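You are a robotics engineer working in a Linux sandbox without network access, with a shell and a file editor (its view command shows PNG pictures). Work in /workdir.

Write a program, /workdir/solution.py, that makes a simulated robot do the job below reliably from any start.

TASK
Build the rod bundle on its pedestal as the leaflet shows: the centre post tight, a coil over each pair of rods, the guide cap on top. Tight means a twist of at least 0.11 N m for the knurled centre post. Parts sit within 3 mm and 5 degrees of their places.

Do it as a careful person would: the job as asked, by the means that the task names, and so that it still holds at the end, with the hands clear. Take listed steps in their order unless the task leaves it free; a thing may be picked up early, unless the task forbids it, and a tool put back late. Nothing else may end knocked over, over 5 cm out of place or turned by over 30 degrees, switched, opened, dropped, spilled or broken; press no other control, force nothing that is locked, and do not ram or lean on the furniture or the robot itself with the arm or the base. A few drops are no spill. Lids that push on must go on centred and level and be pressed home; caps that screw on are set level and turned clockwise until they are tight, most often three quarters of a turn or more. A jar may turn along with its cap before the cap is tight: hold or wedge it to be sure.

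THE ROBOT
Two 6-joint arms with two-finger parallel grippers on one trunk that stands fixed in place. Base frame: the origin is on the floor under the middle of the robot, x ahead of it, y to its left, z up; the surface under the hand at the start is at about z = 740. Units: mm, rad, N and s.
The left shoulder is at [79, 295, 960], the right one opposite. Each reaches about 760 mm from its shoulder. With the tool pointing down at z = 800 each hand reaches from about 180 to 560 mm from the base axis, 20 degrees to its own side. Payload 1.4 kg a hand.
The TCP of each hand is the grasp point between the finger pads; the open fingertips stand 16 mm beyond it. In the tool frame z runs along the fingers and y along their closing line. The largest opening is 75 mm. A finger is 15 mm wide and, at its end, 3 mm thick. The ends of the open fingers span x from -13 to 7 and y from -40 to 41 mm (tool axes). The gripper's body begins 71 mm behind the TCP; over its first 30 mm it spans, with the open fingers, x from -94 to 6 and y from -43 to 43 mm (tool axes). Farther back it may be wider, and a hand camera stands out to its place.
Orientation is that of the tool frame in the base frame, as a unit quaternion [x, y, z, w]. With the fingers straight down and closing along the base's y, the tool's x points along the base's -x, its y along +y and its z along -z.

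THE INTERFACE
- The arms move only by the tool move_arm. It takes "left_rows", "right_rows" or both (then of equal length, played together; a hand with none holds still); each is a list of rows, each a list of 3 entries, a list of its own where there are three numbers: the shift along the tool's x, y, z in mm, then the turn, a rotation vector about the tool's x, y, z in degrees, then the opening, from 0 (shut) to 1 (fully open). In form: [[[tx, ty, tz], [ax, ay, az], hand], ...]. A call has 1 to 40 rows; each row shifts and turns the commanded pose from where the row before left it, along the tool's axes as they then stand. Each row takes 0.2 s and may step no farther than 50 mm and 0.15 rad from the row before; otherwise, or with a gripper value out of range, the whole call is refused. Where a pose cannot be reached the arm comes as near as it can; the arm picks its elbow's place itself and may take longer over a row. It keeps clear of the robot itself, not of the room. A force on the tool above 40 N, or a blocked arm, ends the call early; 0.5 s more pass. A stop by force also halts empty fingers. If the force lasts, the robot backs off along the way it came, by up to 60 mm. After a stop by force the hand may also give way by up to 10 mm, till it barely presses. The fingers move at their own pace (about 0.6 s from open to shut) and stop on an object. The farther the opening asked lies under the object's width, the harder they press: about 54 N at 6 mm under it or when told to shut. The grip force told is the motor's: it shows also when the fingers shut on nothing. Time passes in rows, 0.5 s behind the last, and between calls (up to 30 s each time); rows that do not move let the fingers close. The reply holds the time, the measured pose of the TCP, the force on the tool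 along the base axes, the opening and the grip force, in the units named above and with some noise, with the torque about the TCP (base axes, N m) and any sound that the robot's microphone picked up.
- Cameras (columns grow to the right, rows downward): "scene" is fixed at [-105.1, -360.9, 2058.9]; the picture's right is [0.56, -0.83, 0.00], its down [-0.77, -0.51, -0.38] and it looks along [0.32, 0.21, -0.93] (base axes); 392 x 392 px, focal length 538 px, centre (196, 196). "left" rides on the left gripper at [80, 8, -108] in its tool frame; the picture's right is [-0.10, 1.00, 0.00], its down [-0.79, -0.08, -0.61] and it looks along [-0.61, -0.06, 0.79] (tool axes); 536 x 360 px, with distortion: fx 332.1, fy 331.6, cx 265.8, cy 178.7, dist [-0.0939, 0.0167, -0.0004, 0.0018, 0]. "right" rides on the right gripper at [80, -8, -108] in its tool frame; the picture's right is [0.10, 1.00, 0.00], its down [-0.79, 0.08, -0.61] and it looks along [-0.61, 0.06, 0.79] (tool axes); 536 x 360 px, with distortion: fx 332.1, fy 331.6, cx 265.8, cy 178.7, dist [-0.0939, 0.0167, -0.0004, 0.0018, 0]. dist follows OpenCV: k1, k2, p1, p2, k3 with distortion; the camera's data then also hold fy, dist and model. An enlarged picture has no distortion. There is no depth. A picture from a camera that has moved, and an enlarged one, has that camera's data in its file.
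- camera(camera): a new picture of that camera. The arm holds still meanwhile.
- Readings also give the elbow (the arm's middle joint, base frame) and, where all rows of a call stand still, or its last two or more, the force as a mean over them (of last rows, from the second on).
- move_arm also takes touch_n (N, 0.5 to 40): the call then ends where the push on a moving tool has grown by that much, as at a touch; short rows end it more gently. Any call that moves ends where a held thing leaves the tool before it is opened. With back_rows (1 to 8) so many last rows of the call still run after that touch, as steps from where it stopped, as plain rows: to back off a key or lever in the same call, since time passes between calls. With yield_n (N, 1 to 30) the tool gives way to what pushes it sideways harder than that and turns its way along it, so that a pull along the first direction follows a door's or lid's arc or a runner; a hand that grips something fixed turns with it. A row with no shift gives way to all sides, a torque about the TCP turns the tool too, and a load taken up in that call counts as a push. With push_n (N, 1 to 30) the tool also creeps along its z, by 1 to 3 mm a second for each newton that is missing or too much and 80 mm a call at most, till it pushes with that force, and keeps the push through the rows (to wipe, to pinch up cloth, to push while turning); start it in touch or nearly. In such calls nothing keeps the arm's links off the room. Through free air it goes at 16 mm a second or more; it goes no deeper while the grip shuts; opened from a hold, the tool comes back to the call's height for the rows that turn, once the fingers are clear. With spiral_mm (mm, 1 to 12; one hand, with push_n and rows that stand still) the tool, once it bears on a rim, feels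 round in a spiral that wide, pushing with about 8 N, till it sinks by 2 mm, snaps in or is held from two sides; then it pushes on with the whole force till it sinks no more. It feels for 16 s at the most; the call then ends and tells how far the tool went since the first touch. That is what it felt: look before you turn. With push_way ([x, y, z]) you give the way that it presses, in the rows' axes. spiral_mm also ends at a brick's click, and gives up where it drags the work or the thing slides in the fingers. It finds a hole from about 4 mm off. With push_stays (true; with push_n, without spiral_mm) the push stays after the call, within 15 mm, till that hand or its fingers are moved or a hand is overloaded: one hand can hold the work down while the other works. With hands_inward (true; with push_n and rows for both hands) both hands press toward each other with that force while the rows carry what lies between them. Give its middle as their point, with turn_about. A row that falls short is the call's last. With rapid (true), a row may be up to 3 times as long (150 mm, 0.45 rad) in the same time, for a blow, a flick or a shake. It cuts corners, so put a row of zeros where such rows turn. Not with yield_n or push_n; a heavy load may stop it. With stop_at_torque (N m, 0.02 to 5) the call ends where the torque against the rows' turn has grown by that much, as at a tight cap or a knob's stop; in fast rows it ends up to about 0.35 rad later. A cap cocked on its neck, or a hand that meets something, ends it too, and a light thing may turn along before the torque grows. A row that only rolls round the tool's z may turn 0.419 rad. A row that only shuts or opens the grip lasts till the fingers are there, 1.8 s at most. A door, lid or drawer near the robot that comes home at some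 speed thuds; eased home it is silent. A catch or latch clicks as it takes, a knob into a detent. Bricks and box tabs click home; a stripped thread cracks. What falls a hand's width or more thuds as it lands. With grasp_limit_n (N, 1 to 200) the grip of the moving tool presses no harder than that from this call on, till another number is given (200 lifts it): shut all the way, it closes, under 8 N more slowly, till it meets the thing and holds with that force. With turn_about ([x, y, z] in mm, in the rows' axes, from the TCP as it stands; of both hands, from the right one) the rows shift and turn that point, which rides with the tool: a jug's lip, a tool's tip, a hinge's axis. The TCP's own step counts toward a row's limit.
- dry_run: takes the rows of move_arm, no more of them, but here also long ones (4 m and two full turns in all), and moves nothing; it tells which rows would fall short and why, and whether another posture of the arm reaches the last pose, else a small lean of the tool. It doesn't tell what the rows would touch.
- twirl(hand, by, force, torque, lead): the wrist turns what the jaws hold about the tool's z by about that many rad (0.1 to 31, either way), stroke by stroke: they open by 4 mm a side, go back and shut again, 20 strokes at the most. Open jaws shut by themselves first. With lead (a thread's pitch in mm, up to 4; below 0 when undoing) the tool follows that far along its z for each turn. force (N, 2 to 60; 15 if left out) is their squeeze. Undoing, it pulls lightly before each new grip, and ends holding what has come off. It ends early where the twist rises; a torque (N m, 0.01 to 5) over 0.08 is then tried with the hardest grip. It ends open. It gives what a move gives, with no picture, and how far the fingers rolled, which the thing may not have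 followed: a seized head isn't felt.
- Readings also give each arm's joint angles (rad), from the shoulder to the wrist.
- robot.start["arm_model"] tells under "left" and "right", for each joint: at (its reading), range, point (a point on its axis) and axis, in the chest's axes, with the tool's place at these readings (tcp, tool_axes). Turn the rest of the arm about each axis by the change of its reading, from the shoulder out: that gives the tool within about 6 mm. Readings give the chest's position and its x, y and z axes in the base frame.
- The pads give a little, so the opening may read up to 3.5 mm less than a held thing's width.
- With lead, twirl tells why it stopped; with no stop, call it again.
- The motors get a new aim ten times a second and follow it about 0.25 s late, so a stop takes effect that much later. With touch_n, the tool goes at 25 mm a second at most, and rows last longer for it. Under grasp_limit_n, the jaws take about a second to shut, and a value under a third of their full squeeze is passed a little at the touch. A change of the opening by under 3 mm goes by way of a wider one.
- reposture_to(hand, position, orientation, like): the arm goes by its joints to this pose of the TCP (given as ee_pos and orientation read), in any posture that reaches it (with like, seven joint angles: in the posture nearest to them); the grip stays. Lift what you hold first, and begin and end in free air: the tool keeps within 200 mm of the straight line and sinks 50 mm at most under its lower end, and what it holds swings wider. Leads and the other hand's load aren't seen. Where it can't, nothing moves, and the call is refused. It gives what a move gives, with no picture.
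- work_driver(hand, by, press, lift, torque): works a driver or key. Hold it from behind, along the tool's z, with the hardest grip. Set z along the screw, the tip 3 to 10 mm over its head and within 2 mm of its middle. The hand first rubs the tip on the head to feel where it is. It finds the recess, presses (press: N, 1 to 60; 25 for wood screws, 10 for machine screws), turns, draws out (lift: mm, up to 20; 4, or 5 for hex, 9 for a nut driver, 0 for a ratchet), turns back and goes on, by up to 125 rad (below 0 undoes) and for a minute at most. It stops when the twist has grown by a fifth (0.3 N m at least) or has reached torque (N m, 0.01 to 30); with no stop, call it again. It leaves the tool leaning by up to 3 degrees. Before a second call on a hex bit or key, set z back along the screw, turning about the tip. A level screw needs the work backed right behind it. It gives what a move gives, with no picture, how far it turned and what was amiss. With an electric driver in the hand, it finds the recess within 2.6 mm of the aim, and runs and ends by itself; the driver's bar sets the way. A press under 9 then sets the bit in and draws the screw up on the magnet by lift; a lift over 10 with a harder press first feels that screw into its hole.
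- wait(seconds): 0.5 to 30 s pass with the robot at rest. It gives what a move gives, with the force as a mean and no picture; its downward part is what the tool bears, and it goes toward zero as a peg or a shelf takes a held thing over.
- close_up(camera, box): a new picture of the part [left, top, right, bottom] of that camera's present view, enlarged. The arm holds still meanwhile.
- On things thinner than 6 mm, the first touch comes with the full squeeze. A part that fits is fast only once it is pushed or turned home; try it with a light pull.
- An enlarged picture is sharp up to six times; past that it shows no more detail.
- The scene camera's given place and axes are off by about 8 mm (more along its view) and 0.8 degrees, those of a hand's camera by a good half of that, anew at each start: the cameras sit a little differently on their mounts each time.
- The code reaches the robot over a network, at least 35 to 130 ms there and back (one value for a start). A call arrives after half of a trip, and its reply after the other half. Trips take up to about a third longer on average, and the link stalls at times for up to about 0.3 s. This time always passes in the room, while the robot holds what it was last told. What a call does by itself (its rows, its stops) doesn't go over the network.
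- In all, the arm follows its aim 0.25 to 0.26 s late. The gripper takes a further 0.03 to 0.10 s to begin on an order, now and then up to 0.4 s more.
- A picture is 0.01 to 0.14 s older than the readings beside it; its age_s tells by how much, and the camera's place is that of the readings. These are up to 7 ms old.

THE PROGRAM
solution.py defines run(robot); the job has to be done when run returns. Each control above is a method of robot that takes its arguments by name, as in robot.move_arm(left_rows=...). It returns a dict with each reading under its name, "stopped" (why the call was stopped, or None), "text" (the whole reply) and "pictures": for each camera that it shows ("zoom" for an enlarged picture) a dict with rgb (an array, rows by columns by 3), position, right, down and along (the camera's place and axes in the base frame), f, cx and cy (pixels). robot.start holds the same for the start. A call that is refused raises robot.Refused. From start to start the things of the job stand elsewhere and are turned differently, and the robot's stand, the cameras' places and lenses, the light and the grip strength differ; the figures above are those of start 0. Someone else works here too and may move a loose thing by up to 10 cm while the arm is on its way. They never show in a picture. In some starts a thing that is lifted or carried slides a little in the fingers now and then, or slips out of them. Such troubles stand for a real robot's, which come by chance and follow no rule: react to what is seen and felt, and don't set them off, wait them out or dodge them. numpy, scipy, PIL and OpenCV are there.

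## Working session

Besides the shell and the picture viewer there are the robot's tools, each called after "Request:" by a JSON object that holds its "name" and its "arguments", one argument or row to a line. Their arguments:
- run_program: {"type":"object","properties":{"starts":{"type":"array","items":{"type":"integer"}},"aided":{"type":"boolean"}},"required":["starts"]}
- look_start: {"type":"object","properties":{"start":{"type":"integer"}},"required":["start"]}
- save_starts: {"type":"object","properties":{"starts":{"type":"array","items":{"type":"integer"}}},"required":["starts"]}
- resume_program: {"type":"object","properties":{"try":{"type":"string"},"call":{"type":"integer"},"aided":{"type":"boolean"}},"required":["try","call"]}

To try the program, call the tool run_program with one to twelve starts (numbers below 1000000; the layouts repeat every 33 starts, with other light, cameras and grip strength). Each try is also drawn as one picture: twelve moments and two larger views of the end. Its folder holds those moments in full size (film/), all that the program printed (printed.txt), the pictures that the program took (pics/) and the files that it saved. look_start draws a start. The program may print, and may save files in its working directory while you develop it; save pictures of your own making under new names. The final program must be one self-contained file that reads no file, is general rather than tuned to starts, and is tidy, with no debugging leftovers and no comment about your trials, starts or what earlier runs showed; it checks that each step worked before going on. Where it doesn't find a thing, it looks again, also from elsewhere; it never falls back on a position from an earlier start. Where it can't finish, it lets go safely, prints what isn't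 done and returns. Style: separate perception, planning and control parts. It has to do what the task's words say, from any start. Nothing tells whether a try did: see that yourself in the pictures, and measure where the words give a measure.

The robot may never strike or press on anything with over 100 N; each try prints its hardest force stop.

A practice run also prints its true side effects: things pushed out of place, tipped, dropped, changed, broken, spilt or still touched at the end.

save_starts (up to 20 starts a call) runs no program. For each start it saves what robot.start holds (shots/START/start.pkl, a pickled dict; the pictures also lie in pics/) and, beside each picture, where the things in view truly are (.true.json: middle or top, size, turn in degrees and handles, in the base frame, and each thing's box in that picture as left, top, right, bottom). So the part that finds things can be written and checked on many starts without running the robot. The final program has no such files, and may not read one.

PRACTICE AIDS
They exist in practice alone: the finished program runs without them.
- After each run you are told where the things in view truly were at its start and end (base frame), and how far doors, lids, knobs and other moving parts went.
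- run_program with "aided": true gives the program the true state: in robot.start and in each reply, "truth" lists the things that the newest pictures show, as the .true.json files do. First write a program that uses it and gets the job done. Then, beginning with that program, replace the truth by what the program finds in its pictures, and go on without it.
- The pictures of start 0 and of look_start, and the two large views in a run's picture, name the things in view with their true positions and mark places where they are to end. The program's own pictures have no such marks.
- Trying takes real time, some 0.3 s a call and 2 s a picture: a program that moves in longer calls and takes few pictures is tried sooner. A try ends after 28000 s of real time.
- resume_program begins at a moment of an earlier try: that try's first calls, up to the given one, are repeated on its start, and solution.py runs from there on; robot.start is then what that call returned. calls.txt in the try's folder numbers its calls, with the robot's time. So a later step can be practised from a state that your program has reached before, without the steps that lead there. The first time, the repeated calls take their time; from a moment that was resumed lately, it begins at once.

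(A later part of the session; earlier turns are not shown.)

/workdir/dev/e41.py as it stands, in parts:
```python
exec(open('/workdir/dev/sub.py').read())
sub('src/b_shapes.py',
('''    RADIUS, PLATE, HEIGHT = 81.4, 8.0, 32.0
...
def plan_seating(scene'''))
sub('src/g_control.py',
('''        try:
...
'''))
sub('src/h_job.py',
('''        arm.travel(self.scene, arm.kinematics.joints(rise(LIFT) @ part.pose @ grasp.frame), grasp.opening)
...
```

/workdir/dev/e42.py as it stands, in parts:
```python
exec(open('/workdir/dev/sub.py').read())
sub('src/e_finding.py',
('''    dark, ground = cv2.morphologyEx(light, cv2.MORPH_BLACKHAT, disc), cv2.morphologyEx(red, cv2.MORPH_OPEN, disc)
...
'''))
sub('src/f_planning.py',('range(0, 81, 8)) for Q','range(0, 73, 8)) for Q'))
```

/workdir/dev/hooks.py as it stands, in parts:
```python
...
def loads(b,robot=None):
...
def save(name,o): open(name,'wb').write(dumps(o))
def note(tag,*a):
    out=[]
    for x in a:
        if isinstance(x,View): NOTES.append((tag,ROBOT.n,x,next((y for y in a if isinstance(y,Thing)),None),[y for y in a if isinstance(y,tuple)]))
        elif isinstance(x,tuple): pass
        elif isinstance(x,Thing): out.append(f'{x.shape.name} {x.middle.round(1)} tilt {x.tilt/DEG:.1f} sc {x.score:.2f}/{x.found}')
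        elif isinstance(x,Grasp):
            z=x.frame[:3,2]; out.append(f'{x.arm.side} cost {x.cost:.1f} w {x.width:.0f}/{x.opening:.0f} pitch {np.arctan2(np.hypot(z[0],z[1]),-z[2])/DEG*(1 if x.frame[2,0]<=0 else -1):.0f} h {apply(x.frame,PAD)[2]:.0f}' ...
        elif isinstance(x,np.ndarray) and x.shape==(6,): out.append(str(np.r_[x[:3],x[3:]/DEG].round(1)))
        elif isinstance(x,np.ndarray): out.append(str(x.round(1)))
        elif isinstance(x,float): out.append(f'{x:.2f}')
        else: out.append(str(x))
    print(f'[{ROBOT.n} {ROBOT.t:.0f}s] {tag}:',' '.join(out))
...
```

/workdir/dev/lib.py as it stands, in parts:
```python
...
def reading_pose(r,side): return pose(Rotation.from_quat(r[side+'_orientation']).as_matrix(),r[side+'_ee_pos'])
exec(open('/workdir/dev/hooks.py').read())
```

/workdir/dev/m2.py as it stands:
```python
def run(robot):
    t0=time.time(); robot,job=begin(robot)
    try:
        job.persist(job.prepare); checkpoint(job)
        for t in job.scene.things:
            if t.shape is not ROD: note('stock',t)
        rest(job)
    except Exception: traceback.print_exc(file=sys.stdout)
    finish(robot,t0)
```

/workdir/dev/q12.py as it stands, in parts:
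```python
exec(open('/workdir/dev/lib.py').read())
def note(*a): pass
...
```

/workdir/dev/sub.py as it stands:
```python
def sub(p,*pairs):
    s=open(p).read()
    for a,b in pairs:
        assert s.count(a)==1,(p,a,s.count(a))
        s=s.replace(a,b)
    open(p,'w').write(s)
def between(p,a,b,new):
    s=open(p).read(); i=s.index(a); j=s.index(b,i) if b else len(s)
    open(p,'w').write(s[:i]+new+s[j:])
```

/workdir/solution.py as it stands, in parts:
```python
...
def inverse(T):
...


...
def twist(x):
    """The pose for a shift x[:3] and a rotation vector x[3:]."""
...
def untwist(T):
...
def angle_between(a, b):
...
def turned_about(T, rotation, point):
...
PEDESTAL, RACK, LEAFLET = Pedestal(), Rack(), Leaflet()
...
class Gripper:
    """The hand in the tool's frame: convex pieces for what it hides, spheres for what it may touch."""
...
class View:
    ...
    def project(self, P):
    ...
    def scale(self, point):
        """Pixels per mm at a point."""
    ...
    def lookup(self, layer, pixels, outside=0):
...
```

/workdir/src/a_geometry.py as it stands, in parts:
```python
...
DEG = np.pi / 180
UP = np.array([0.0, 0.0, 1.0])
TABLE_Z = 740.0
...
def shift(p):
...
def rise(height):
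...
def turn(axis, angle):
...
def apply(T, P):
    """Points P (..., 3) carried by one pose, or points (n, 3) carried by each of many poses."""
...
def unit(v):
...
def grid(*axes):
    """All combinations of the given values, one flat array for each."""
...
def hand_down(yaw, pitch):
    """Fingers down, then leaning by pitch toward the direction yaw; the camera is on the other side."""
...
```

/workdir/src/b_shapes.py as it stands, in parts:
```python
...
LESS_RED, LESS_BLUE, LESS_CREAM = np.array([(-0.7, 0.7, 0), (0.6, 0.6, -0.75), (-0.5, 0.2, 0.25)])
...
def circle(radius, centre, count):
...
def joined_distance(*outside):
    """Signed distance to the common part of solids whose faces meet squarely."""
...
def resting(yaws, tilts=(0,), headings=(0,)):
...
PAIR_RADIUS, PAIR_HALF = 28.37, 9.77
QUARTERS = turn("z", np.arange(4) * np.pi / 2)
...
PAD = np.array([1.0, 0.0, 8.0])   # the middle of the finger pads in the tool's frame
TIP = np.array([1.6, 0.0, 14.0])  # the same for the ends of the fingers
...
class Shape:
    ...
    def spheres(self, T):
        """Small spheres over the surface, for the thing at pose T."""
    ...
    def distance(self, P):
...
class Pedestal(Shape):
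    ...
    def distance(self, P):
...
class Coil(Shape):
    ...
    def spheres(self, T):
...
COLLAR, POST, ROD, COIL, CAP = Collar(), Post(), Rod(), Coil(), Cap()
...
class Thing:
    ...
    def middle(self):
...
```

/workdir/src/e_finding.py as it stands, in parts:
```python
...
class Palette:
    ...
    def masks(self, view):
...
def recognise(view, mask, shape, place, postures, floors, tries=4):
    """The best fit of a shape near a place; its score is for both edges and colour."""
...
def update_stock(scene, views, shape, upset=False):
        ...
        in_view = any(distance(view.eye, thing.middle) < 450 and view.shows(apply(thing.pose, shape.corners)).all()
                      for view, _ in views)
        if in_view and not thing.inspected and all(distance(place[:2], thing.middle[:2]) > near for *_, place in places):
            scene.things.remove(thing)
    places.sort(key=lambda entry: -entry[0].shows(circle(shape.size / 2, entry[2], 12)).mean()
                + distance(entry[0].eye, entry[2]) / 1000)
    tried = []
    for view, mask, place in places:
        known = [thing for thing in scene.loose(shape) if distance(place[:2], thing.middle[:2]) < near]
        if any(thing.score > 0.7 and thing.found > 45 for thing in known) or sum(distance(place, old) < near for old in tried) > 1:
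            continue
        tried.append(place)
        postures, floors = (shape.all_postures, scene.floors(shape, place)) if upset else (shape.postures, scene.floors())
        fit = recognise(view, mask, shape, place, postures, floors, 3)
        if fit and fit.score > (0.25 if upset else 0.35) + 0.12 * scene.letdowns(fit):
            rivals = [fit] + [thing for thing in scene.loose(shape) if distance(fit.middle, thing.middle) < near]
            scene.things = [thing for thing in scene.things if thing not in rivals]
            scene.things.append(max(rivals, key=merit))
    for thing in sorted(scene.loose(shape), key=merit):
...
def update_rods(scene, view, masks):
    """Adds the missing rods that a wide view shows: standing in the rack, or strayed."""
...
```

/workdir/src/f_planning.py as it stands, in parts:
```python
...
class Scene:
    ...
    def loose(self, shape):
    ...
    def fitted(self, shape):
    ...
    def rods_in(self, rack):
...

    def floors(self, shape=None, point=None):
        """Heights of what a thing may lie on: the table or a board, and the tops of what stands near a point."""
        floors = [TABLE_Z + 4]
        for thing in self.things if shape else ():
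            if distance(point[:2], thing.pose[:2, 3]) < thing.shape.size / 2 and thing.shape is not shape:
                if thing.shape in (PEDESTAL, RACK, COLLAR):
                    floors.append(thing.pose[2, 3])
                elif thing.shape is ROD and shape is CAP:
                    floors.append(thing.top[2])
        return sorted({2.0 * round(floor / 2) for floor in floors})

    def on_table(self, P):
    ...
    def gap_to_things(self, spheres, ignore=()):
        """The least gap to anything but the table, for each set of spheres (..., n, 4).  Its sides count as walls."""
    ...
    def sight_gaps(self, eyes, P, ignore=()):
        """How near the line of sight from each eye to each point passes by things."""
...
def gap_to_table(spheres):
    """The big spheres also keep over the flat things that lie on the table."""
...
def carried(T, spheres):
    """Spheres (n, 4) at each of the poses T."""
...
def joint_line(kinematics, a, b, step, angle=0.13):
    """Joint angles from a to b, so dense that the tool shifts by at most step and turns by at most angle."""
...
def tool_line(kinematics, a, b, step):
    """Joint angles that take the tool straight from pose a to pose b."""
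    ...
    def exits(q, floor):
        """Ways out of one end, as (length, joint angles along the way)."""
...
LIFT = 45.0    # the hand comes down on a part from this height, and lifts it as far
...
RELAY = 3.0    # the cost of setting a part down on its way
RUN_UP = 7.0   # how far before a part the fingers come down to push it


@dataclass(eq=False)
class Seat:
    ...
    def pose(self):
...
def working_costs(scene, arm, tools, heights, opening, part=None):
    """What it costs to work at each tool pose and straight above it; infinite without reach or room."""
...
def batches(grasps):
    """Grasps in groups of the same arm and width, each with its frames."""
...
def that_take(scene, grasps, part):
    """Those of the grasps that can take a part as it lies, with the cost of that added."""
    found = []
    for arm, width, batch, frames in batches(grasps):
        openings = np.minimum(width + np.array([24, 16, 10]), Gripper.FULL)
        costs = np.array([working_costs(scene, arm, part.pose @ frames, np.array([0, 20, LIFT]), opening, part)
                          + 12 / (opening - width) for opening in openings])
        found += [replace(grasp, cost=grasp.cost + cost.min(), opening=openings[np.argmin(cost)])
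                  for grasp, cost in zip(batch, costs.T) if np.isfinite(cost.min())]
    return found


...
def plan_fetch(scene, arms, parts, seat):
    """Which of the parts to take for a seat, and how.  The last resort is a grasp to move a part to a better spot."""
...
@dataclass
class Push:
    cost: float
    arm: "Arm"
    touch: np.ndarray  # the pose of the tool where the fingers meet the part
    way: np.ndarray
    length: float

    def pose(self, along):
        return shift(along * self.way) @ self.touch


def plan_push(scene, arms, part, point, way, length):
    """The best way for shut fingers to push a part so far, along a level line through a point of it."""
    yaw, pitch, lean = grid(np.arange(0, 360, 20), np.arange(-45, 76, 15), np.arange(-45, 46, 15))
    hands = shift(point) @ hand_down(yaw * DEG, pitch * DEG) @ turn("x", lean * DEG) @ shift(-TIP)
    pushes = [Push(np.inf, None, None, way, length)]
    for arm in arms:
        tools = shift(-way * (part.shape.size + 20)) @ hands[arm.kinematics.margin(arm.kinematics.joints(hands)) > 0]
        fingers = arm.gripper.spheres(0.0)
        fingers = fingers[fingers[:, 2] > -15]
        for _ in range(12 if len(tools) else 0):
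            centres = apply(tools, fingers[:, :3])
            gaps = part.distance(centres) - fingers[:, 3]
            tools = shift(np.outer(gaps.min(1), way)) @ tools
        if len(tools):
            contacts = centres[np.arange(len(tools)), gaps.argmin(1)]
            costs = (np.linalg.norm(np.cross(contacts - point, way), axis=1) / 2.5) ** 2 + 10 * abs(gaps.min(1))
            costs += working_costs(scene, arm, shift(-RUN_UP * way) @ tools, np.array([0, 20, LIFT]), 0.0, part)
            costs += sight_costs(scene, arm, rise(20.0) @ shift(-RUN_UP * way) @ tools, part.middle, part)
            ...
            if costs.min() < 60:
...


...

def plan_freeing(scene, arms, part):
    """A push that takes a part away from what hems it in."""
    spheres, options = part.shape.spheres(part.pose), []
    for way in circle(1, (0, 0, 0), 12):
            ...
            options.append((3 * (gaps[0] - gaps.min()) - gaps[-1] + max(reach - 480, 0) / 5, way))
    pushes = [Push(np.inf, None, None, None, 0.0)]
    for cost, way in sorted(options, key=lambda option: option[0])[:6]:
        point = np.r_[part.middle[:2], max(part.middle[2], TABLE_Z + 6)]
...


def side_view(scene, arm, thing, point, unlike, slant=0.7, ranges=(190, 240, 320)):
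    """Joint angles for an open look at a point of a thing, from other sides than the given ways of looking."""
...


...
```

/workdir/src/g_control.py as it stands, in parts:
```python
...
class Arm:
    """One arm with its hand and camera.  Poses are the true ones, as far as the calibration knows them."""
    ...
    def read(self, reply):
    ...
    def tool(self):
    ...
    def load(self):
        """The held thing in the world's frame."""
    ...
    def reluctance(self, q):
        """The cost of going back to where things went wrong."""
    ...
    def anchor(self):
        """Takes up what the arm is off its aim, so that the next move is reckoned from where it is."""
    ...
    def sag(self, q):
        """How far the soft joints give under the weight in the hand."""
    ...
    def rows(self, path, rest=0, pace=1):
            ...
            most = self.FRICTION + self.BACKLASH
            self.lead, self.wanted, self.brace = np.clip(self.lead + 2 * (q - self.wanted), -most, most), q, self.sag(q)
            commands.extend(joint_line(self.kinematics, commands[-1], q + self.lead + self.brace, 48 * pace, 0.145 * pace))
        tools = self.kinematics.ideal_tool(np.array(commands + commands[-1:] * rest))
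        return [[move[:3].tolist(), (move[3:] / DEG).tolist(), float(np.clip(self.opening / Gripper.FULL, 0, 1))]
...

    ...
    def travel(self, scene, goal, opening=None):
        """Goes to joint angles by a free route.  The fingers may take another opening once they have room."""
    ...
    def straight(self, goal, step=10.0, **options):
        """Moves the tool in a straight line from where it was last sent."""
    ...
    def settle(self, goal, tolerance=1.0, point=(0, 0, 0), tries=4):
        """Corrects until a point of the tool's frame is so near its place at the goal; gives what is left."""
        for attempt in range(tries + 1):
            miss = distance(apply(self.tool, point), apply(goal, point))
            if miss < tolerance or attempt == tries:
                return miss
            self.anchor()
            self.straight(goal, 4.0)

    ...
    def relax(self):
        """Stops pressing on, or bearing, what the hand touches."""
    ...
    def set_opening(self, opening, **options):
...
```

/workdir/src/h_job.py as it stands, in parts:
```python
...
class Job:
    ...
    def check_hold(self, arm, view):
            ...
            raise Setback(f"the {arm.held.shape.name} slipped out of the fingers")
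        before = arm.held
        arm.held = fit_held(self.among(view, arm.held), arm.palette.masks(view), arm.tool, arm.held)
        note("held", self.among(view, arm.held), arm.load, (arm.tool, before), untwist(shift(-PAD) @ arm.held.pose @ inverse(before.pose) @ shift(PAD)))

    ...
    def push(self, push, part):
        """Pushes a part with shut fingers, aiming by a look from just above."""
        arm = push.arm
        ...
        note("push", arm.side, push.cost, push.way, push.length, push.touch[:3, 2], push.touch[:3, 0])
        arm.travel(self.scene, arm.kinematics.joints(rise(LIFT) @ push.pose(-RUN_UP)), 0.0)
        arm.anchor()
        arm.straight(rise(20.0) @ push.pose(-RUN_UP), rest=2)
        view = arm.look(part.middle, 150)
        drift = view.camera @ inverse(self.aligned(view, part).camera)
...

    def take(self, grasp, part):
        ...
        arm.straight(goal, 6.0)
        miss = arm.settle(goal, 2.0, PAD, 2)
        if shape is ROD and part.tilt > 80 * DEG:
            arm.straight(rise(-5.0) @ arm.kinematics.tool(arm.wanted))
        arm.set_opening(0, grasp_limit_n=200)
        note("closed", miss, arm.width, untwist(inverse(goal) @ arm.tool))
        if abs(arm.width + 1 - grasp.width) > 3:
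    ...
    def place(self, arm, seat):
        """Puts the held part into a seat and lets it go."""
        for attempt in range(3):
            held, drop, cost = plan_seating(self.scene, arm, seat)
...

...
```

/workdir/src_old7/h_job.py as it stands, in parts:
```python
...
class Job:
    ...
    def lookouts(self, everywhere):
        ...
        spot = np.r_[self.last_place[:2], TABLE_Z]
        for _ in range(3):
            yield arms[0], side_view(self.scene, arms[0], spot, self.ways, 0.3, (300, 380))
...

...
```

```bash
cd /workdir; cat > dev/e43.py <<'E'
exec(open('/workdir/dev/sub.py').read())
sub('src/f_planning.py',
('''RUN_UP = 7.0   # how far before a part the fingers come down to push it
''','''RUN_UP = 7.0   # how far before a part the fingers come down to push it
DRAW = 90.0    # how far a rod is drawn out from under something
'''),
('''class Push:
    cost: float
    arm: "Arm"
    touch: np.ndarray  # the pose of the tool where the fingers meet the part
    way: np.ndarray
    length: float
''','''class Push:
    cost: float = np.inf
    arm: "Arm" = None
    touch: np.ndarray = None  # the pose of the tool where the fingers meet the part
    way: np.ndarray = None
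    length: float = 0.0
    opening: float = 0.0      # open fingers pass the part instead, then shut on it and draw it back
'''),
('pushes = [Push(np.inf, None, None, way, length)]','pushes = [Push()]'),
('''def plan_freeing(scene, arms, part):
    """A push that takes a part away from what hems it in."""
''','''def plan_pulls(scene, arm, rod):
    """Ways for the fingers to slide along the table over an end of a lying rod, and to draw it out."""
    opening, length = 2 * ROD.RADIUS + 10, 20.0
    half, pitch, overlap = grid((0, np.pi), np.arange(-45, 46, 7.5), (3, 6, 12, 25))
    fingers = arm.gripper.spheres(opening)
    for end in (rod.pose[:3, 3], apply(rod.pose, UP * (ROD.TAPER + 2))):
        way = unit((rod.middle - end) * (1, 1, 0))
        hands = hand_down(np.arctan2(way[1], way[0]) + half, pitch * DEG)
        tools = shift(end + np.outer(overlap, way)) @ hands @ shift(-TIP)
        tools = rise(1.5 - gap_to_table(carried(tools, fingers[fingers[:, 2] > 0]))) @ tools
        costs = 20 / overlap + np.mean([working_costs(scene, arm, shift(-back * way) @ tools, heights, opening, rod)
                                        for back, heights in ((0, np.zeros(1)), (12, np.zeros(1)),
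                                                              (length + RUN_UP, np.array([0, 20, LIFT])),
                                                              (DRAW, np.array([0, LIFT])))], axis=0)
        if np.isfinite(costs.min()):
            yield Push(costs.min(), arm, shift(-length * way) @ tools[np.argmin(costs)], way, length, opening)


def plan_freeing(scene, arms, part):
    """A push or a pull that takes a part away from what hems it in."""
'''),
('''    pushes = [Push(np.inf, None, None, None, 0.0)]
''','''    pushes = [Push()]
    if part.shape is ROD and part.middle[2] < TABLE_Z + 8:
        pushes += [replace(pull, cost=pull.cost - 40) for arm in arms for pull in plan_pulls(scene, arm, part)]
'''))
sub('src/h_job.py',
('''        """Pushes a part with shut fingers, aiming by a look from just above."""''','''        """Pushes or pulls a part, aiming by a look from just above."""'''),
('rise(LIFT) @ push.pose(-RUN_UP)), 0.0)','rise(LIFT) @ push.pose(-RUN_UP)), push.opening)'),
('''        arm.anchor()
        arm.straight(push.pose(push.length - RUN_UP - 2), 4.0)
''','''        if push.opening:
            arm.straight(rise(-4.0) @ arm.kinematics.tool(arm.wanted))
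            arm.set_opening(0, grasp_limit_n=200)
            note("pull", arm.width)
            arm.relax()
            arm.straight(rise(1.5) @ push.pose(push.length - DRAW), 6.0)
            arm.set_opening(push.opening)
        else:
            arm.anchor()
            arm.straight(push.pose(push.length - RUN_UP - 2), 4.0)
'''))
E
python dev/e43.py; cat > dev/q13.py <<'E'
exec(open('/workdir/dev/lib.py').read())
def note(*a): pass
_,job=loads(open('runs/031_start71/job_449.pkl','rb').read()); sc=job.scene
N=loads(open('runs/031_start71/notes.pkl','rb').read())
v=[v for tag,n,v,*_ in N if n==459 and tag=='search'][0]
sc.gone=[]; update_rods(sc,v,job.arms[0].palette.masks(v)); rod=sc.loose(ROD)[0]; print(rod.middle,rod.pose[:3,2],job.pedestal.middle)
seat=[s for s in job.seats[ROD] if s.part is None][0]
def report(rod):
    t=time.time(); g,_=plan_fetch(sc,job.arms,[rod],seat); t1=time.time()-t
    p=plan_freeing(sc,job.arms,rod)
    print(rod.middle,'grasp',round(g.cost,1),None if g.arm is None else apply(g.frame,PAD).round(),'free',round(p.cost,1),p.arm and p.arm.side,p.opening,p.way,round(t1,1),round(time.time()-t,1))
rod.pose=rise(743.7-rod.middle[2])@rod.pose; report(rod)
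rng=np.random.default_rng(0)
for a in range(0,360,30):
    rod.pose=shift(np.r_[job.pedestal.middle[:2],743.7])@turn('z',a*DEG)@shift((66.5,rng.uniform(-25,25),0))@turn('z',rng.choice([-90,90])*DEG)@turn('y',90*DEG)@rise(-60.)
    print(a,round(sc.gap_to_things(ROD.spheres(rod.pose),[rod]),1),end=' '); report(rod)
E
python dev/q13.py
```

```text
[488.26 -41.81 742.25] [-0.98  0.21  0.02] [ 478.82 -110.76  756.  ]
[488.26 -41.81 743.7 ] grasp inf None free inf None 0.0 None 1.1 3.9
0 0.3 [ 545.32 -103.91  743.7 ] grasp inf None free inf None 0.0 None 1.3 4.2
30 0.3 [547.89 -97.38 743.7 ] grasp inf None free inf None 0.0 None 0.9 2.7
60 0.3 [533.01 -65.25 743.7 ] grasp inf None free inf None 0.0 None 0.8 1.8
90 0.4 [458.18 -44.26 743.7 ] grasp inf None free inf None 0.0 None 0.9 4.2
120 0.4 [440.95 -55.83 743.7 ] grasp inf None free inf None 0.0 None 1.2 3.9
150 0.4 [420.14 -79.4  743.7 ] grasp inf None free inf None 0.0 None 1.0 4.3
180 0.4 [ 412.32 -132.51  743.7 ] grasp 110.7 [-8.  0. 11.] free -36.0 right 17.4 [0. 1. 0.] 1.3 4.5
210 0.3 [ 408.8  -122.48  743.7 ] grasp 107.6 [-9.  0.  8.] free -34.0 right 17.4 [ 0.5  -0.87  0.  ] 1.2 4.3
240 0.3 [ 461.05 -177.28  743.7 ] grasp inf None free inf None 0.0 None 0.8 3.7
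270 0.3 [ 490.3  -177.26  743.7 ] grasp inf None free inf None 0.0 None 1.2 4.1
300 0.3 [ 498.03 -176.46  743.7 ] grasp inf None free inf None 0.0 None 1.0 4.0
330 0.4 [ 537.45 -142.21  743.7 ] grasp inf None free inf None 0.0 None 1.2 3.1
```

```bash
cd /workdir; cat > dev/e44.py <<'E'
exec(open('/workdir/dev/sub.py').read())
between('src/f_planning.py','def plan_freeing(','def side_view(','''def plan_freeing(scene, arms, part):
    """A push or a pull that takes a part away from what hems it in.  A rod may first be pushed along itself."""
    spheres, options = part.shape.spheres(part.pose), []
    for way in circle(1, (0, 0, 0), 12):
        gaps = scene.gap_to_things(carried(shift(np.outer(np.arange(0, 61, 4), way)), spheres + (0, 0, 3, 0)), [part])
        reach = min(distance(part.middle + 60 * way, arm.kinematics.base) for arm in arms)
        if gaps.min() > min(gaps[0], 0) - 2.5:
            options.append((3 * (gaps[0] - gaps.min()) - gaps[-1] + max(reach - 480, 0) / 5, way, 60.0))
    options, pushes = sorted(options, key=lambda option: option[0])[:6], [Push()]
    if part.shape is ROD and part.middle[2] < TABLE_Z + 8:
        pushes += [replace(pull, cost=pull.cost - 40) for arm in arms for pull in plan_pulls(scene, arm, part)]
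        options += [(60 - length, sign * unit(part.pose[:3, 2] * (1, 1, 0)), length)
                    for sign in (1, -1) for length in (14.0, 20.0, 30.0)]
    for cost, way, length in options:
        push = plan_push(scene, arms, part, np.r_[part.middle[:2], max(part.middle[2], TABLE_Z + 6)], way, length)
        pushes.append(replace(push, cost=push.cost + cost))
    return min(pushes, key=lambda push: push.cost)


''')
sub('src/f_planning.py',
('''    half, pitch, overlap = grid((0, np.pi), np.arange(-45, 46, 7.5), (3, 6, 12, 25))
''','''    yaw, pitch, overlap = grid((-15, 0, 15, 165, 180, 195), np.arange(-50, 51, 10), (3, 6, 12, 25))
'''),
('np.arctan2(way[1], way[0]) + half,','np.arctan2(way[1], way[0]) + yaw * DEG,'))
E
python dev/e44.py; sed -i 's/p.opening,p.way,/p.opening,p.length,p.way,/' dev/q13.py; python dev/q13.py
```

```text
[488.26 -41.81 742.25] [-0.98  0.21  0.02] [ 478.82 -110.76  756.  ]
[488.26 -41.81 743.7 ] grasp inf None free 33.7 left 0.0 30.0 [ 0.98 -0.21 -0.  ] 1.0 5.9
0 0.3 [ 545.32 -103.91  743.7 ] grasp inf None free 52.2 left 0.0 20.0 [-0. -1. -0.] 1.3 6.1
30 0.3 [547.89 -97.38 743.7 ] grasp inf None free 47.0 right 0.0 20.0 [-0.5   0.87 -0.  ] 0.9 4.7
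60 0.3 [533.01 -65.25 743.7 ] grasp inf None free 60.9 right 0.0 14.0 [-0.87  0.5  -0.  ] 0.8 3.7
90 0.4 [458.18 -44.26 743.7 ] grasp inf None free -31.6 left 17.4 20.0 [ 1. -0.  0.] 0.9 6.4
120 0.4 [440.95 -55.83 743.7 ] grasp inf None free 36.0 left 0.0 30.0 [ 0.87  0.5  -0.  ] 1.2 6.4
150 0.4 [420.14 -79.4  743.7 ] grasp inf None free 35.8 right 0.0 30.0 [ 0.5   0.87 -0.  ] 0.9 6.9
180 0.4 [ 412.32 -132.51  743.7 ] grasp 110.7 [-8.  0. 11.] free -36.0 right 17.4 20.0 [0. 1. 0.] 1.3 7.2
210 0.3 [ 408.8  -122.48  743.7 ] grasp 107.6 [-9.  0.  8.] free -35.7 right 17.4 20.0 [ 0.5  -0.87  0.  ] 1.3 7.3
240 0.3 [ 461.05 -177.28  743.7 ] grasp inf None free 37.5 right 0.0 30.0 [-0.87  0.5  -0.  ] 0.8 5.6
270 0.3 [ 490.3  -177.26  743.7 ] grasp inf None free 43.9 right 0.0 30.0 [-1.  0.  0.] 1.1 6.0
300 0.3 [ 498.03 -176.46  743.7 ] grasp inf None free -29.2 right 17.4 20.0 [0.87 0.5  0.  ] 1.0 6.0
330 0.4 [ 537.45 -142.21  743.7 ] grasp inf None free 46.5 right 0.0 20.0 [0.5  0.87 0.  ] 1.1 4.9
```

```bash
cd /workdir; cat > dev/e45.py <<'E'
exec(open('/workdir/dev/sub.py').read())
sub('src/f_planning.py',
('''    def floors(self, shape=None''','''    def is_covered(self, part):
        """Whether a part lies so far under the pedestal's plate that it can't be lifted."""
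        P = apply(inverse(self.fitted(PEDESTAL)[0].pose), part.shape.spheres(part.pose)[:, :3])
        return P[:, 2].max() < 0 and np.hypot(P[:, 0], P[:, 1]).min() < PEDESTAL.RADIUS - 8

    def floors(self, shape=None'''),
('''    for arm, width, batch, frames in batches(grasps):
        openings =''','''    for arm, width, batch, frames in batches([] if scene.is_covered(part) else grasps):
        openings ='''))
sub('src/h_job.py',
('''        before = arm.held
        arm.held = fit_held''','''        note("before", remember(arm.held))
        arm.held = fit_held'''),
('''(arm.tool, before), untwist(shift(-PAD) @ arm.held.pose @ inverse(before.pose) @ shift(PAD)))''','''(arm.tool, remember()), untwist(shift(-PAD) @ arm.held.pose @ inverse(remember().pose) @ shift(PAD)))'''),
('''        miss = arm.settle(goal, 2.0, PAD, 2)
''','''        arm.settle(goal, 2.0, PAD, 2)
'''),
('note("closed", miss, arm.width','note("closed", arm.width'))
sub('src/g_control.py',
('''        """Corrects until a point of the tool's frame is so near its place at the goal; gives what is left."""
        for attempt in range(tries + 1):
            miss = distance(apply(self.tool, point), apply(goal, point))
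            if miss < tolerance or attempt == tries:
                return miss
''','''        """Corrects until a point of the tool's frame is so near its place at the goal."""
        for _ in range(tries):
            if distance(apply(self.tool, point), apply(goal, point)) < tolerance:
                return
'''))
sub('dev/hooks.py',('''def note(tag,*a):
''','''_MEM=[None]
def remember(x=None):
    if x is not None: _MEM[0]=x
    return _MEM[0]
def note(tag,*a):
    if tag=='before': return
'''))
E
python dev/e45.py; grep -n "settle(" src/*.py | grep -v "^src/g_control.py.*def"; cat > final.sh <<'E'
#!/bin/bash
cd /workdir
cat src/*.py | grep -v '^ *note(' > solution.py
python -c "compile(open('solution.py').read(),'s','exec')"; wc -l solution.py; grep -n "note\b\|remember" solution.py
E
chmod +x final.sh; ./final.sh; awk 'length>120 {print FILENAME":"FNR": "length}' solution.py | wc -l; awk 'length>120 {print FNR": "$0}' solution.py
```

```text
src/h_job.py:299:        arm.settle(push.pose(-RUN_UP), 1.0, TIP, 2)
src/h_job.py:301:        arm.settle(push.pose(push.length), 1.2, TIP, 1)
src/h_job.py:332:        arm.settle(goal, 2.0, PAD, 2)
src/h_job.py:429:            arm.settle(rise(2.0) @ goal, 0.9, PAD, 3)
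src/h_job.py:542:            arm.settle(stroke[0], 2.0, PAD, 2)
src/h_job.py:559:                arm.settle(stroke[0], 1.5, PAD, 2)
2762 solution.py
26
183:     return np.vstack([resting(yaws, (tilt,), np.linspace(0, 360, 1 + int(360 / step * np.sin(tilt * DEG)), endpoint=False))
258:         return np.min([joined_distance(r - (r0 if r0 == r1 else np.interp(z, (z0, z1), (r0, r1))), np.maximum(z0 - z, z - z1))
398:     grips = tuple(Grip(height, 7.4, cost, pitches=range(-20, 91, 10)) for height, cost in ((100, 0), (82, 0.3), (64, 0.6)))
463:             flanks = flank_edges((self.OUTER, -straight, self.OUTER, straight), eye, 10, LESS_RED, (0, side * PAIR_HALF, 0))
945:     guesses = [outline_guesses(view, masks[shape.colour] & (view.hidden == 0), shape, middle, stands) for view, masks in views]
978:         votes = sum((view.lookup(masks["white"], view.project(inner)) & view.lookup(masks["table"], view.project(outer)))
1016:         if in_view and not thing.inspected and all(distance(place[:2], thing.middle[:2]) > near for *_, place in places):
1023:         if any(thing.score > 0.7 and thing.found > 45 for thing in known) or sum(distance(place, old) < near for old in tried) > 1:
1026:         postures, floors = (shape.all_postures, scene.floors(shape, place)) if upset else (shape.postures, scene.floors())
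1087:     """For each pixel, from 0 to 1, how clearly it lies on a bar about as wide as a rod: a dark one or a less green one."""
1115:     body, beyond, nose = (apply(poses, np.outer(heights, UP)) for heights in (np.arange(3, 96, 6), (-7, -12, -17), [ROD.BLUE]))
1131:     hidden += [apply(rod.pose, np.vstack([circle(8, UP * z, 8) for z in (ROD.NOSE - 3, ROD.LENGTH + 3)])) for rod in known]
1138:             if (label and scene.on_table(place) and 20 < area / view.scale(place) ** 2 < 400 and view.lookup(free, centre)
1189:             starts = [turned_about(T @ rise(float(slide)), twist(np.r_[0, 0, 0, tool[:3, 1] * swing * DEG]), apply(tool, PAD))
1368:         solids = [(apply(thing.pose, thing.shape.corners), thing.distance) for thing in self.things if thing not in ignore]
1436:     need = 8 * max(np.linalg.norm(moves[:, :3], axis=1).max() / step, np.linalg.norm(moves[:, 3:], axis=1).max() / angle)
1459:             path = np.vstack([q, tool_line(kinematics, tool, moved, 9), tool_line(kinematics, moved, rise(199.0) @ moved, 12.5)])
1477:     pairs = [(a + b, out, into) for a, out in exits(arm.joints, ends[0] - 2.5) for b, into in exits(goal, ends[1] - 2.5)]
1611:     seats = [Seat(COIL, collar, square @ Q @ shift((PAIR_RADIUS, 0, COIL.HALF)), tips, range(0, 73, 8)) for Q in QUARTERS]
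1895:     hidden = scene.sight_gaps(eyes, np.linspace(2 * thing.middle - thing.top, thing.top, 5), [thing, *scene.rods_in(thing)]) < 2
2081:             commands.extend(joint_line(self.kinematics, commands[-1], q + self.lead + self.brace, 48 * pace, 0.145 * pace))
2301:         arm.travel(self.scene, side_view(self.scene, arm, thing, point, [*unlike, *self.ways], *view_options), Gripper.FULL)
2338:                 other = recognise(view, masks[shape.colour], shape, part.middle, postures, self.scene.floors(shape, part.middle))
2370:         in_place = seen.tilt < 4 * DEG and abs(seat.height(seen)) < 2.5 and distance(seen.pose[:3, 3], seat.pose[:3, 3]) < 5
2509:             if distance(arm.load.middle, before.middle) > 5 or angle_between(arm.load.pose[:3, 2], before.pose[:3, 2]) > 4 * DEG:
2658:             reply = arm.follow(arm.kinematics.joints(rise(-3.0) @ stroke[2::2]), rest=2, rapid=True, stop_at_torque=0.08,
```

```bash
cd /workdir; cat > dev/e46.py <<'E'
exec(open('/workdir/dev/sub.py').read())
sub('src/b_shapes.py',
('''    return np.vstack([resting(yaws, (tilt,), np.linspace(0, 360, 1 + int(360 / step * np.sin(tilt * DEG)), endpoint=False))
                      for tilt in range(0, steepest + 1, step)])
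''','''    counts = {tilt: 1 + int(360 / step * np.sin(tilt * DEG)) for tilt in range(0, steepest + 1, step)}
    return np.vstack([resting(yaws, (tilt,), np.arange(count) * 360 / count) for tilt, count in counts.items()])
'''),
('''        return np.min([joined_distance(r - (r0 if r0 == r1 else np.interp(z, (z0, z1), (r0, r1))), np.maximum(z0 - z, z - z1))
                       for r0''','''        return np.min([joined_distance(r - (r0 if r0 == r1 else np.interp(z, (z0, z1), (r0, r1))),
                                       np.maximum(z0 - z, z - z1))
                       for r0'''),
('''range(-20, 91, 10)) for height, cost in ((100''','''range(-20, 91, 10))
                  for height, cost in ((100'''),
('''-straight, self.OUTER, straight), eye, 10, LESS_RED, (0, side * PAIR_HALF, 0))''','''-straight, self.OUTER, straight), eye, 10, LESS_RED,
                                 (0, side * PAIR_HALF, 0))'''))
sub('src/e_finding.py',
('''shape, middle, stands) for view, masks in views]''','''shape, middle, stands)
               for view, masks in views]'''),
('''        votes = sum((view.lookup(masks["white"], view.project(inner)) & view.lookup(masks["table"], view.project(outer)))
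                    .sum(1) for view, masks in views)''','''        votes = sum((view.lookup(masks["white"], view.project(inner))
                     & view.lookup(masks["table"], view.project(outer))).sum(1) for view, masks in views)'''),
('''        if in_view and not thing.inspected and all(distance(place[:2], thing.middle[:2]) > near for *_, place in places):
''','''        seen = any(distance(place[:2], thing.middle[:2]) < near for *_, place in places)
        if in_view and not seen and not thing.inspected:
'''),
('''        known = [thing for thing in scene.loose(shape) if distance(place[:2], thing.middle[:2]) < near]
        if any(thing.score > 0.7 and thing.found > 45 for thing in known) or sum(distance(place, old) < near for old in tried) > 1:
''','''        known = any(distance(place[:2], thing.middle[:2]) < near and thing.score > 0.7 and thing.found > 45
                    for thing in scene.loose(shape))
        if known or sum(distance(place, old) < near for old in tried) > 1:
'''),
('''        postures, floors = (shape.all_postures, scene.floors(shape, place)) if upset else (shape.postures, scene.floors())
        fit = recognise(view, mask, shape, place, postures, floors, 3)
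''','''        floors = scene.floors(shape, place) if upset else scene.floors()
        fit = recognise(view, mask, shape, place, shape.all_postures if upset else shape.postures, floors, 3)
'''),
('''"""For each pixel, from 0 to 1, how clearly it lies on a bar about as wide as a rod: a dark one or a less green one."""''',
 '''"""From 0 to 1, how clearly each pixel lies on a bar about as wide as a rod: a dark or a less green one."""'''),
('''np.outer(heights, UP)) for heights in (np.arange(3, 96, 6)''','''np.outer(heights, UP))
                          for heights in (np.arange(3, 96, 6)'''),
('''    hidden += [apply(rod.pose, np.vstack([circle(8, UP * z, 8) for z in (ROD.NOSE - 3, ROD.LENGTH + 3)])) for rod in known]
''','''    around_nose = np.vstack([circle(8, UP * z, 8) for z in (ROD.NOSE - 3, ROD.LENGTH + 3)])
    hidden += [apply(rod.pose, around_nose) for rod in known]
'''),
('''            if (label and scene.on_table(place) and 20 < area / view.scale(place) ** 2 < 400 and view.lookup(free, centre)
                    and all(distance(centre, other) > 12 * view.scale(place) for _, other in noses)):
''','''            scale = view.scale(place)
            if (label and scene.on_table(place) and 20 < area / scale ** 2 < 400 and view.lookup(free, centre)
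                    and all(distance(centre, other) > 12 * scale for _, other in noses)):
'''),
('''            starts = [turned_about(T @ rise(float(slide)), twist(np.r_[0, 0, 0, tool[:3, 1] * swing * DEG]), apply(tool, PAD))
''','''            pads, axis = apply(tool, PAD), np.r_[0, 0, 0, tool[:3, 1]]
            starts = [turned_about(T @ rise(float(slide)), twist(axis * swing * DEG), pads)
'''))
sub('src/f_planning.py',
('''thing.distance) for thing in self.things if thing not in ignore]''','''thing.distance)
                  for thing in self.things if thing not in ignore]'''),
('''    need = 8 * max(np.linalg.norm(moves[:, :3], axis=1).max() / step, np.linalg.norm(moves[:, 3:], axis=1).max() / angle)
''','''    need = 8 * max(distance(moves[:, :3], 0).max() / step, distance(moves[:, 3:], 0).max() / angle)
'''),
('''            path = np.vstack([q, tool_line(kinematics, tool, moved, 9), tool_line(kinematics, moved, rise(199.0) @ moved, 12.5)])
''','''            path = np.vstack([q, tool_line(kinematics, tool, moved, 9),
                              tool_line(kinematics, moved, rise(199.0) @ moved, 12.5)])
'''),
('''    pairs = [(a + b, out, into) for a, out in exits(arm.joints, ends[0] - 2.5) for b, into in exits(goal, ends[1] - 2.5)]
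    pairs.sort(key=lambda pair: pair[0])
''','''    outs, ins = exits(arm.joints, ends[0] - 2.5), exits(goal, ends[1] - 2.5)
    pairs = sorted(((a + b, out, into) for a, out in outs for b, into in ins), key=lambda pair: pair[0])
'''),
('''tips, range(0, 73, 8)) for Q in QUARTERS]''','''tips, range(0, 73, 8))
             for Q in QUARTERS]'''),
('''    hidden = scene.sight_gaps(eyes, np.linspace(2 * thing.middle - thing.top, thing.top, 5), [thing, *scene.rods_in(thing)]) < 2
    costs = (sum(8 * np.maximum(0.7 - angle_between(ways, way), 0) for way in unlike) + distance(eyes, point) / 80
             + 6 * hidden.mean(1)
             + 4 * abs(angle_between(ways, -UP) - slant) + 0.5 * distance(q, arm.joints) + arm.reluctance(q))
''','''    axis = np.linspace(2 * thing.middle - thing.top, thing.top, 5)
    hidden = scene.sight_gaps(eyes, axis, [thing, *scene.rods_in(thing)]) < 2
    costs = (sum(8 * np.maximum(0.7 - angle_between(ways, way), 0) for way in unlike) + distance(eyes, point) / 80
             + 6 * hidden.mean(1) + 4 * abs(angle_between(ways, -UP) - slant) + 0.5 * distance(q, arm.joints)
             + arm.reluctance(q))
'''))
sub('src/g_control.py',
('''            self.lead, self.wanted, self.brace = np.clip(self.lead + 2 * (q - self.wanted), -most, most), q, self.sag(q)
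            commands.extend(joint_line(self.kinematics, commands[-1], q + self.lead + self.brace, 48 * pace, 0.145 * pace))
''','''            self.lead = np.clip(self.lead + 2 * (q - self.wanted), -most, most)
            self.wanted, self.brace = q, self.sag(q)
            command = q + self.lead + self.brace
            commands.extend(joint_line(self.kinematics, commands[-1], command, 48 * pace, 0.145 * pace))
'''))
sub('src/h_job.py',
('''        arm.travel(self.scene, side_view(self.scene, arm, thing, point, [*unlike, *self.ways], *view_options), Gripper.FULL)
''','''        joints = side_view(self.scene, arm, thing, point, [*unlike, *self.ways], *view_options)
        arm.travel(self.scene, joints, Gripper.FULL)
'''),
('''                other = recognise(view, masks[shape.colour], shape, part.middle, postures, self.scene.floors(shape, part.middle))
''','''                floors = self.scene.floors(shape, part.middle)
                other = recognise(view, masks[shape.colour], shape, part.middle, postures, floors)
'''),
('''        in_place = seen.tilt < 4 * DEG and abs(seat.height(seen)) < 2.5 and distance(seen.pose[:3, 3], seat.pose[:3, 3]) < 5
''','''        in_place = (seen.tilt < 4 * DEG and abs(seat.height(seen)) < 2.5
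                    and distance(seen.pose[:3, 3], seat.pose[:3, 3]) < 5)
'''),
('''            if distance(arm.load.middle, before.middle) > 5 or angle_between(arm.load.pose[:3, 2], before.pose[:3, 2]) > 4 * DEG:
''','''            swung = angle_between(arm.load.pose[:3, 2], before.pose[:3, 2])
            if distance(arm.load.middle, before.middle) > 5 or swung > 4 * DEG:
'''),
('''rest=2, rapid=True, stop_at_torque=0.08,
                               may_stop=True)''','''rest=2, rapid=True,
                               stop_at_torque=0.08, may_stop=True)'''))
E
python dev/e46.py; ./final.sh; awk 'length>120 {print FNR": "$0}' solution.py; python - <<'E'
import ast,re,collections
src=open('/workdir/solution.py').read(); tree=ast.parse(src)
words=collections.Counter(re.findall(r'[A-Za-z_]\w*',src))
for n in ast.walk(tree):
    if isinstance(n,(ast.FunctionDef,ast.ClassDef)) and words[n.name]<2 and n.name!='run': print('unused',n.name)
    if isinstance(n,ast.FunctionDef):
        st={x.id for x in ast.walk(n) if isinstance(x,ast.Name) and isinstance(x.ctx,ast.Store)}|{a.arg for a in n.args.args}
        ld={x.id for x in ast.walk(n) if isinstance(x,ast.Name) and isinstance(x.ctx,ast.Load)}
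        u=st-ld-{'_','self'}
        if u: print(n.name,u)
    if isinstance(n,ast.Name) and isinstance(n.ctx,ast.Store) and words[n.id]<2: print('once',n.id)
    if isinstance(n,ast.Attribute) and isinstance(n.ctx,ast.Store) and words[n.attr]<2: print('once attr',n.attr)
print(re.findall(r'.*\.force\b.*',src))
E
```

```text
2782 solution.py
place {'attempt'}
once attempt
['        self.force = np.array(reply[self.side + "_wrist_force"])']
```

```bash
cd /workdir; python - <<'E'
exec(open('/workdir/dev/sub.py').read())
sub('src/h_job.py',('for attempt in range(3):','for _ in range(3):'))
sub('src/g_control.py',('''        self.force = np.array(reply[self.side + "_wrist_force"])
''',''))
sub('dev/hooks.py',('''_MEM=[None]
''','''_MEM=[None]
_read=Arm.read
def _reading(s,r): _read(s,r); s.force=np.array(r[s.side+'_wrist_force'])
Arm.read=_reading
'''))
E
python dev/q5.py | head -5; ./build.sh dev/m2.py
```

```text
028 102 [[501.0, 116.0, 770.0]] racked 0 [] 0.1
028 104 [[501.0, 116.0, 770.0]] racked 0 [] 0.1
028 106 [[501.0, 116.0, 770.0]] racked 5 [] 0.3
028 154 [[568.0, -14.0, 748.0], [501.0, 116.0, 770.0]] racked 0 [([564.0, -14.0, 748.0], 91, 0.9, 84)] 0.2
028 156 [[568.0, -14.0, 748.0], [501.0, 116.0, 770.0]] racked 0 [([565.0, -11.0, 748.0], 98, 0.89, 92)] 0.1
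2922 solution.py
```

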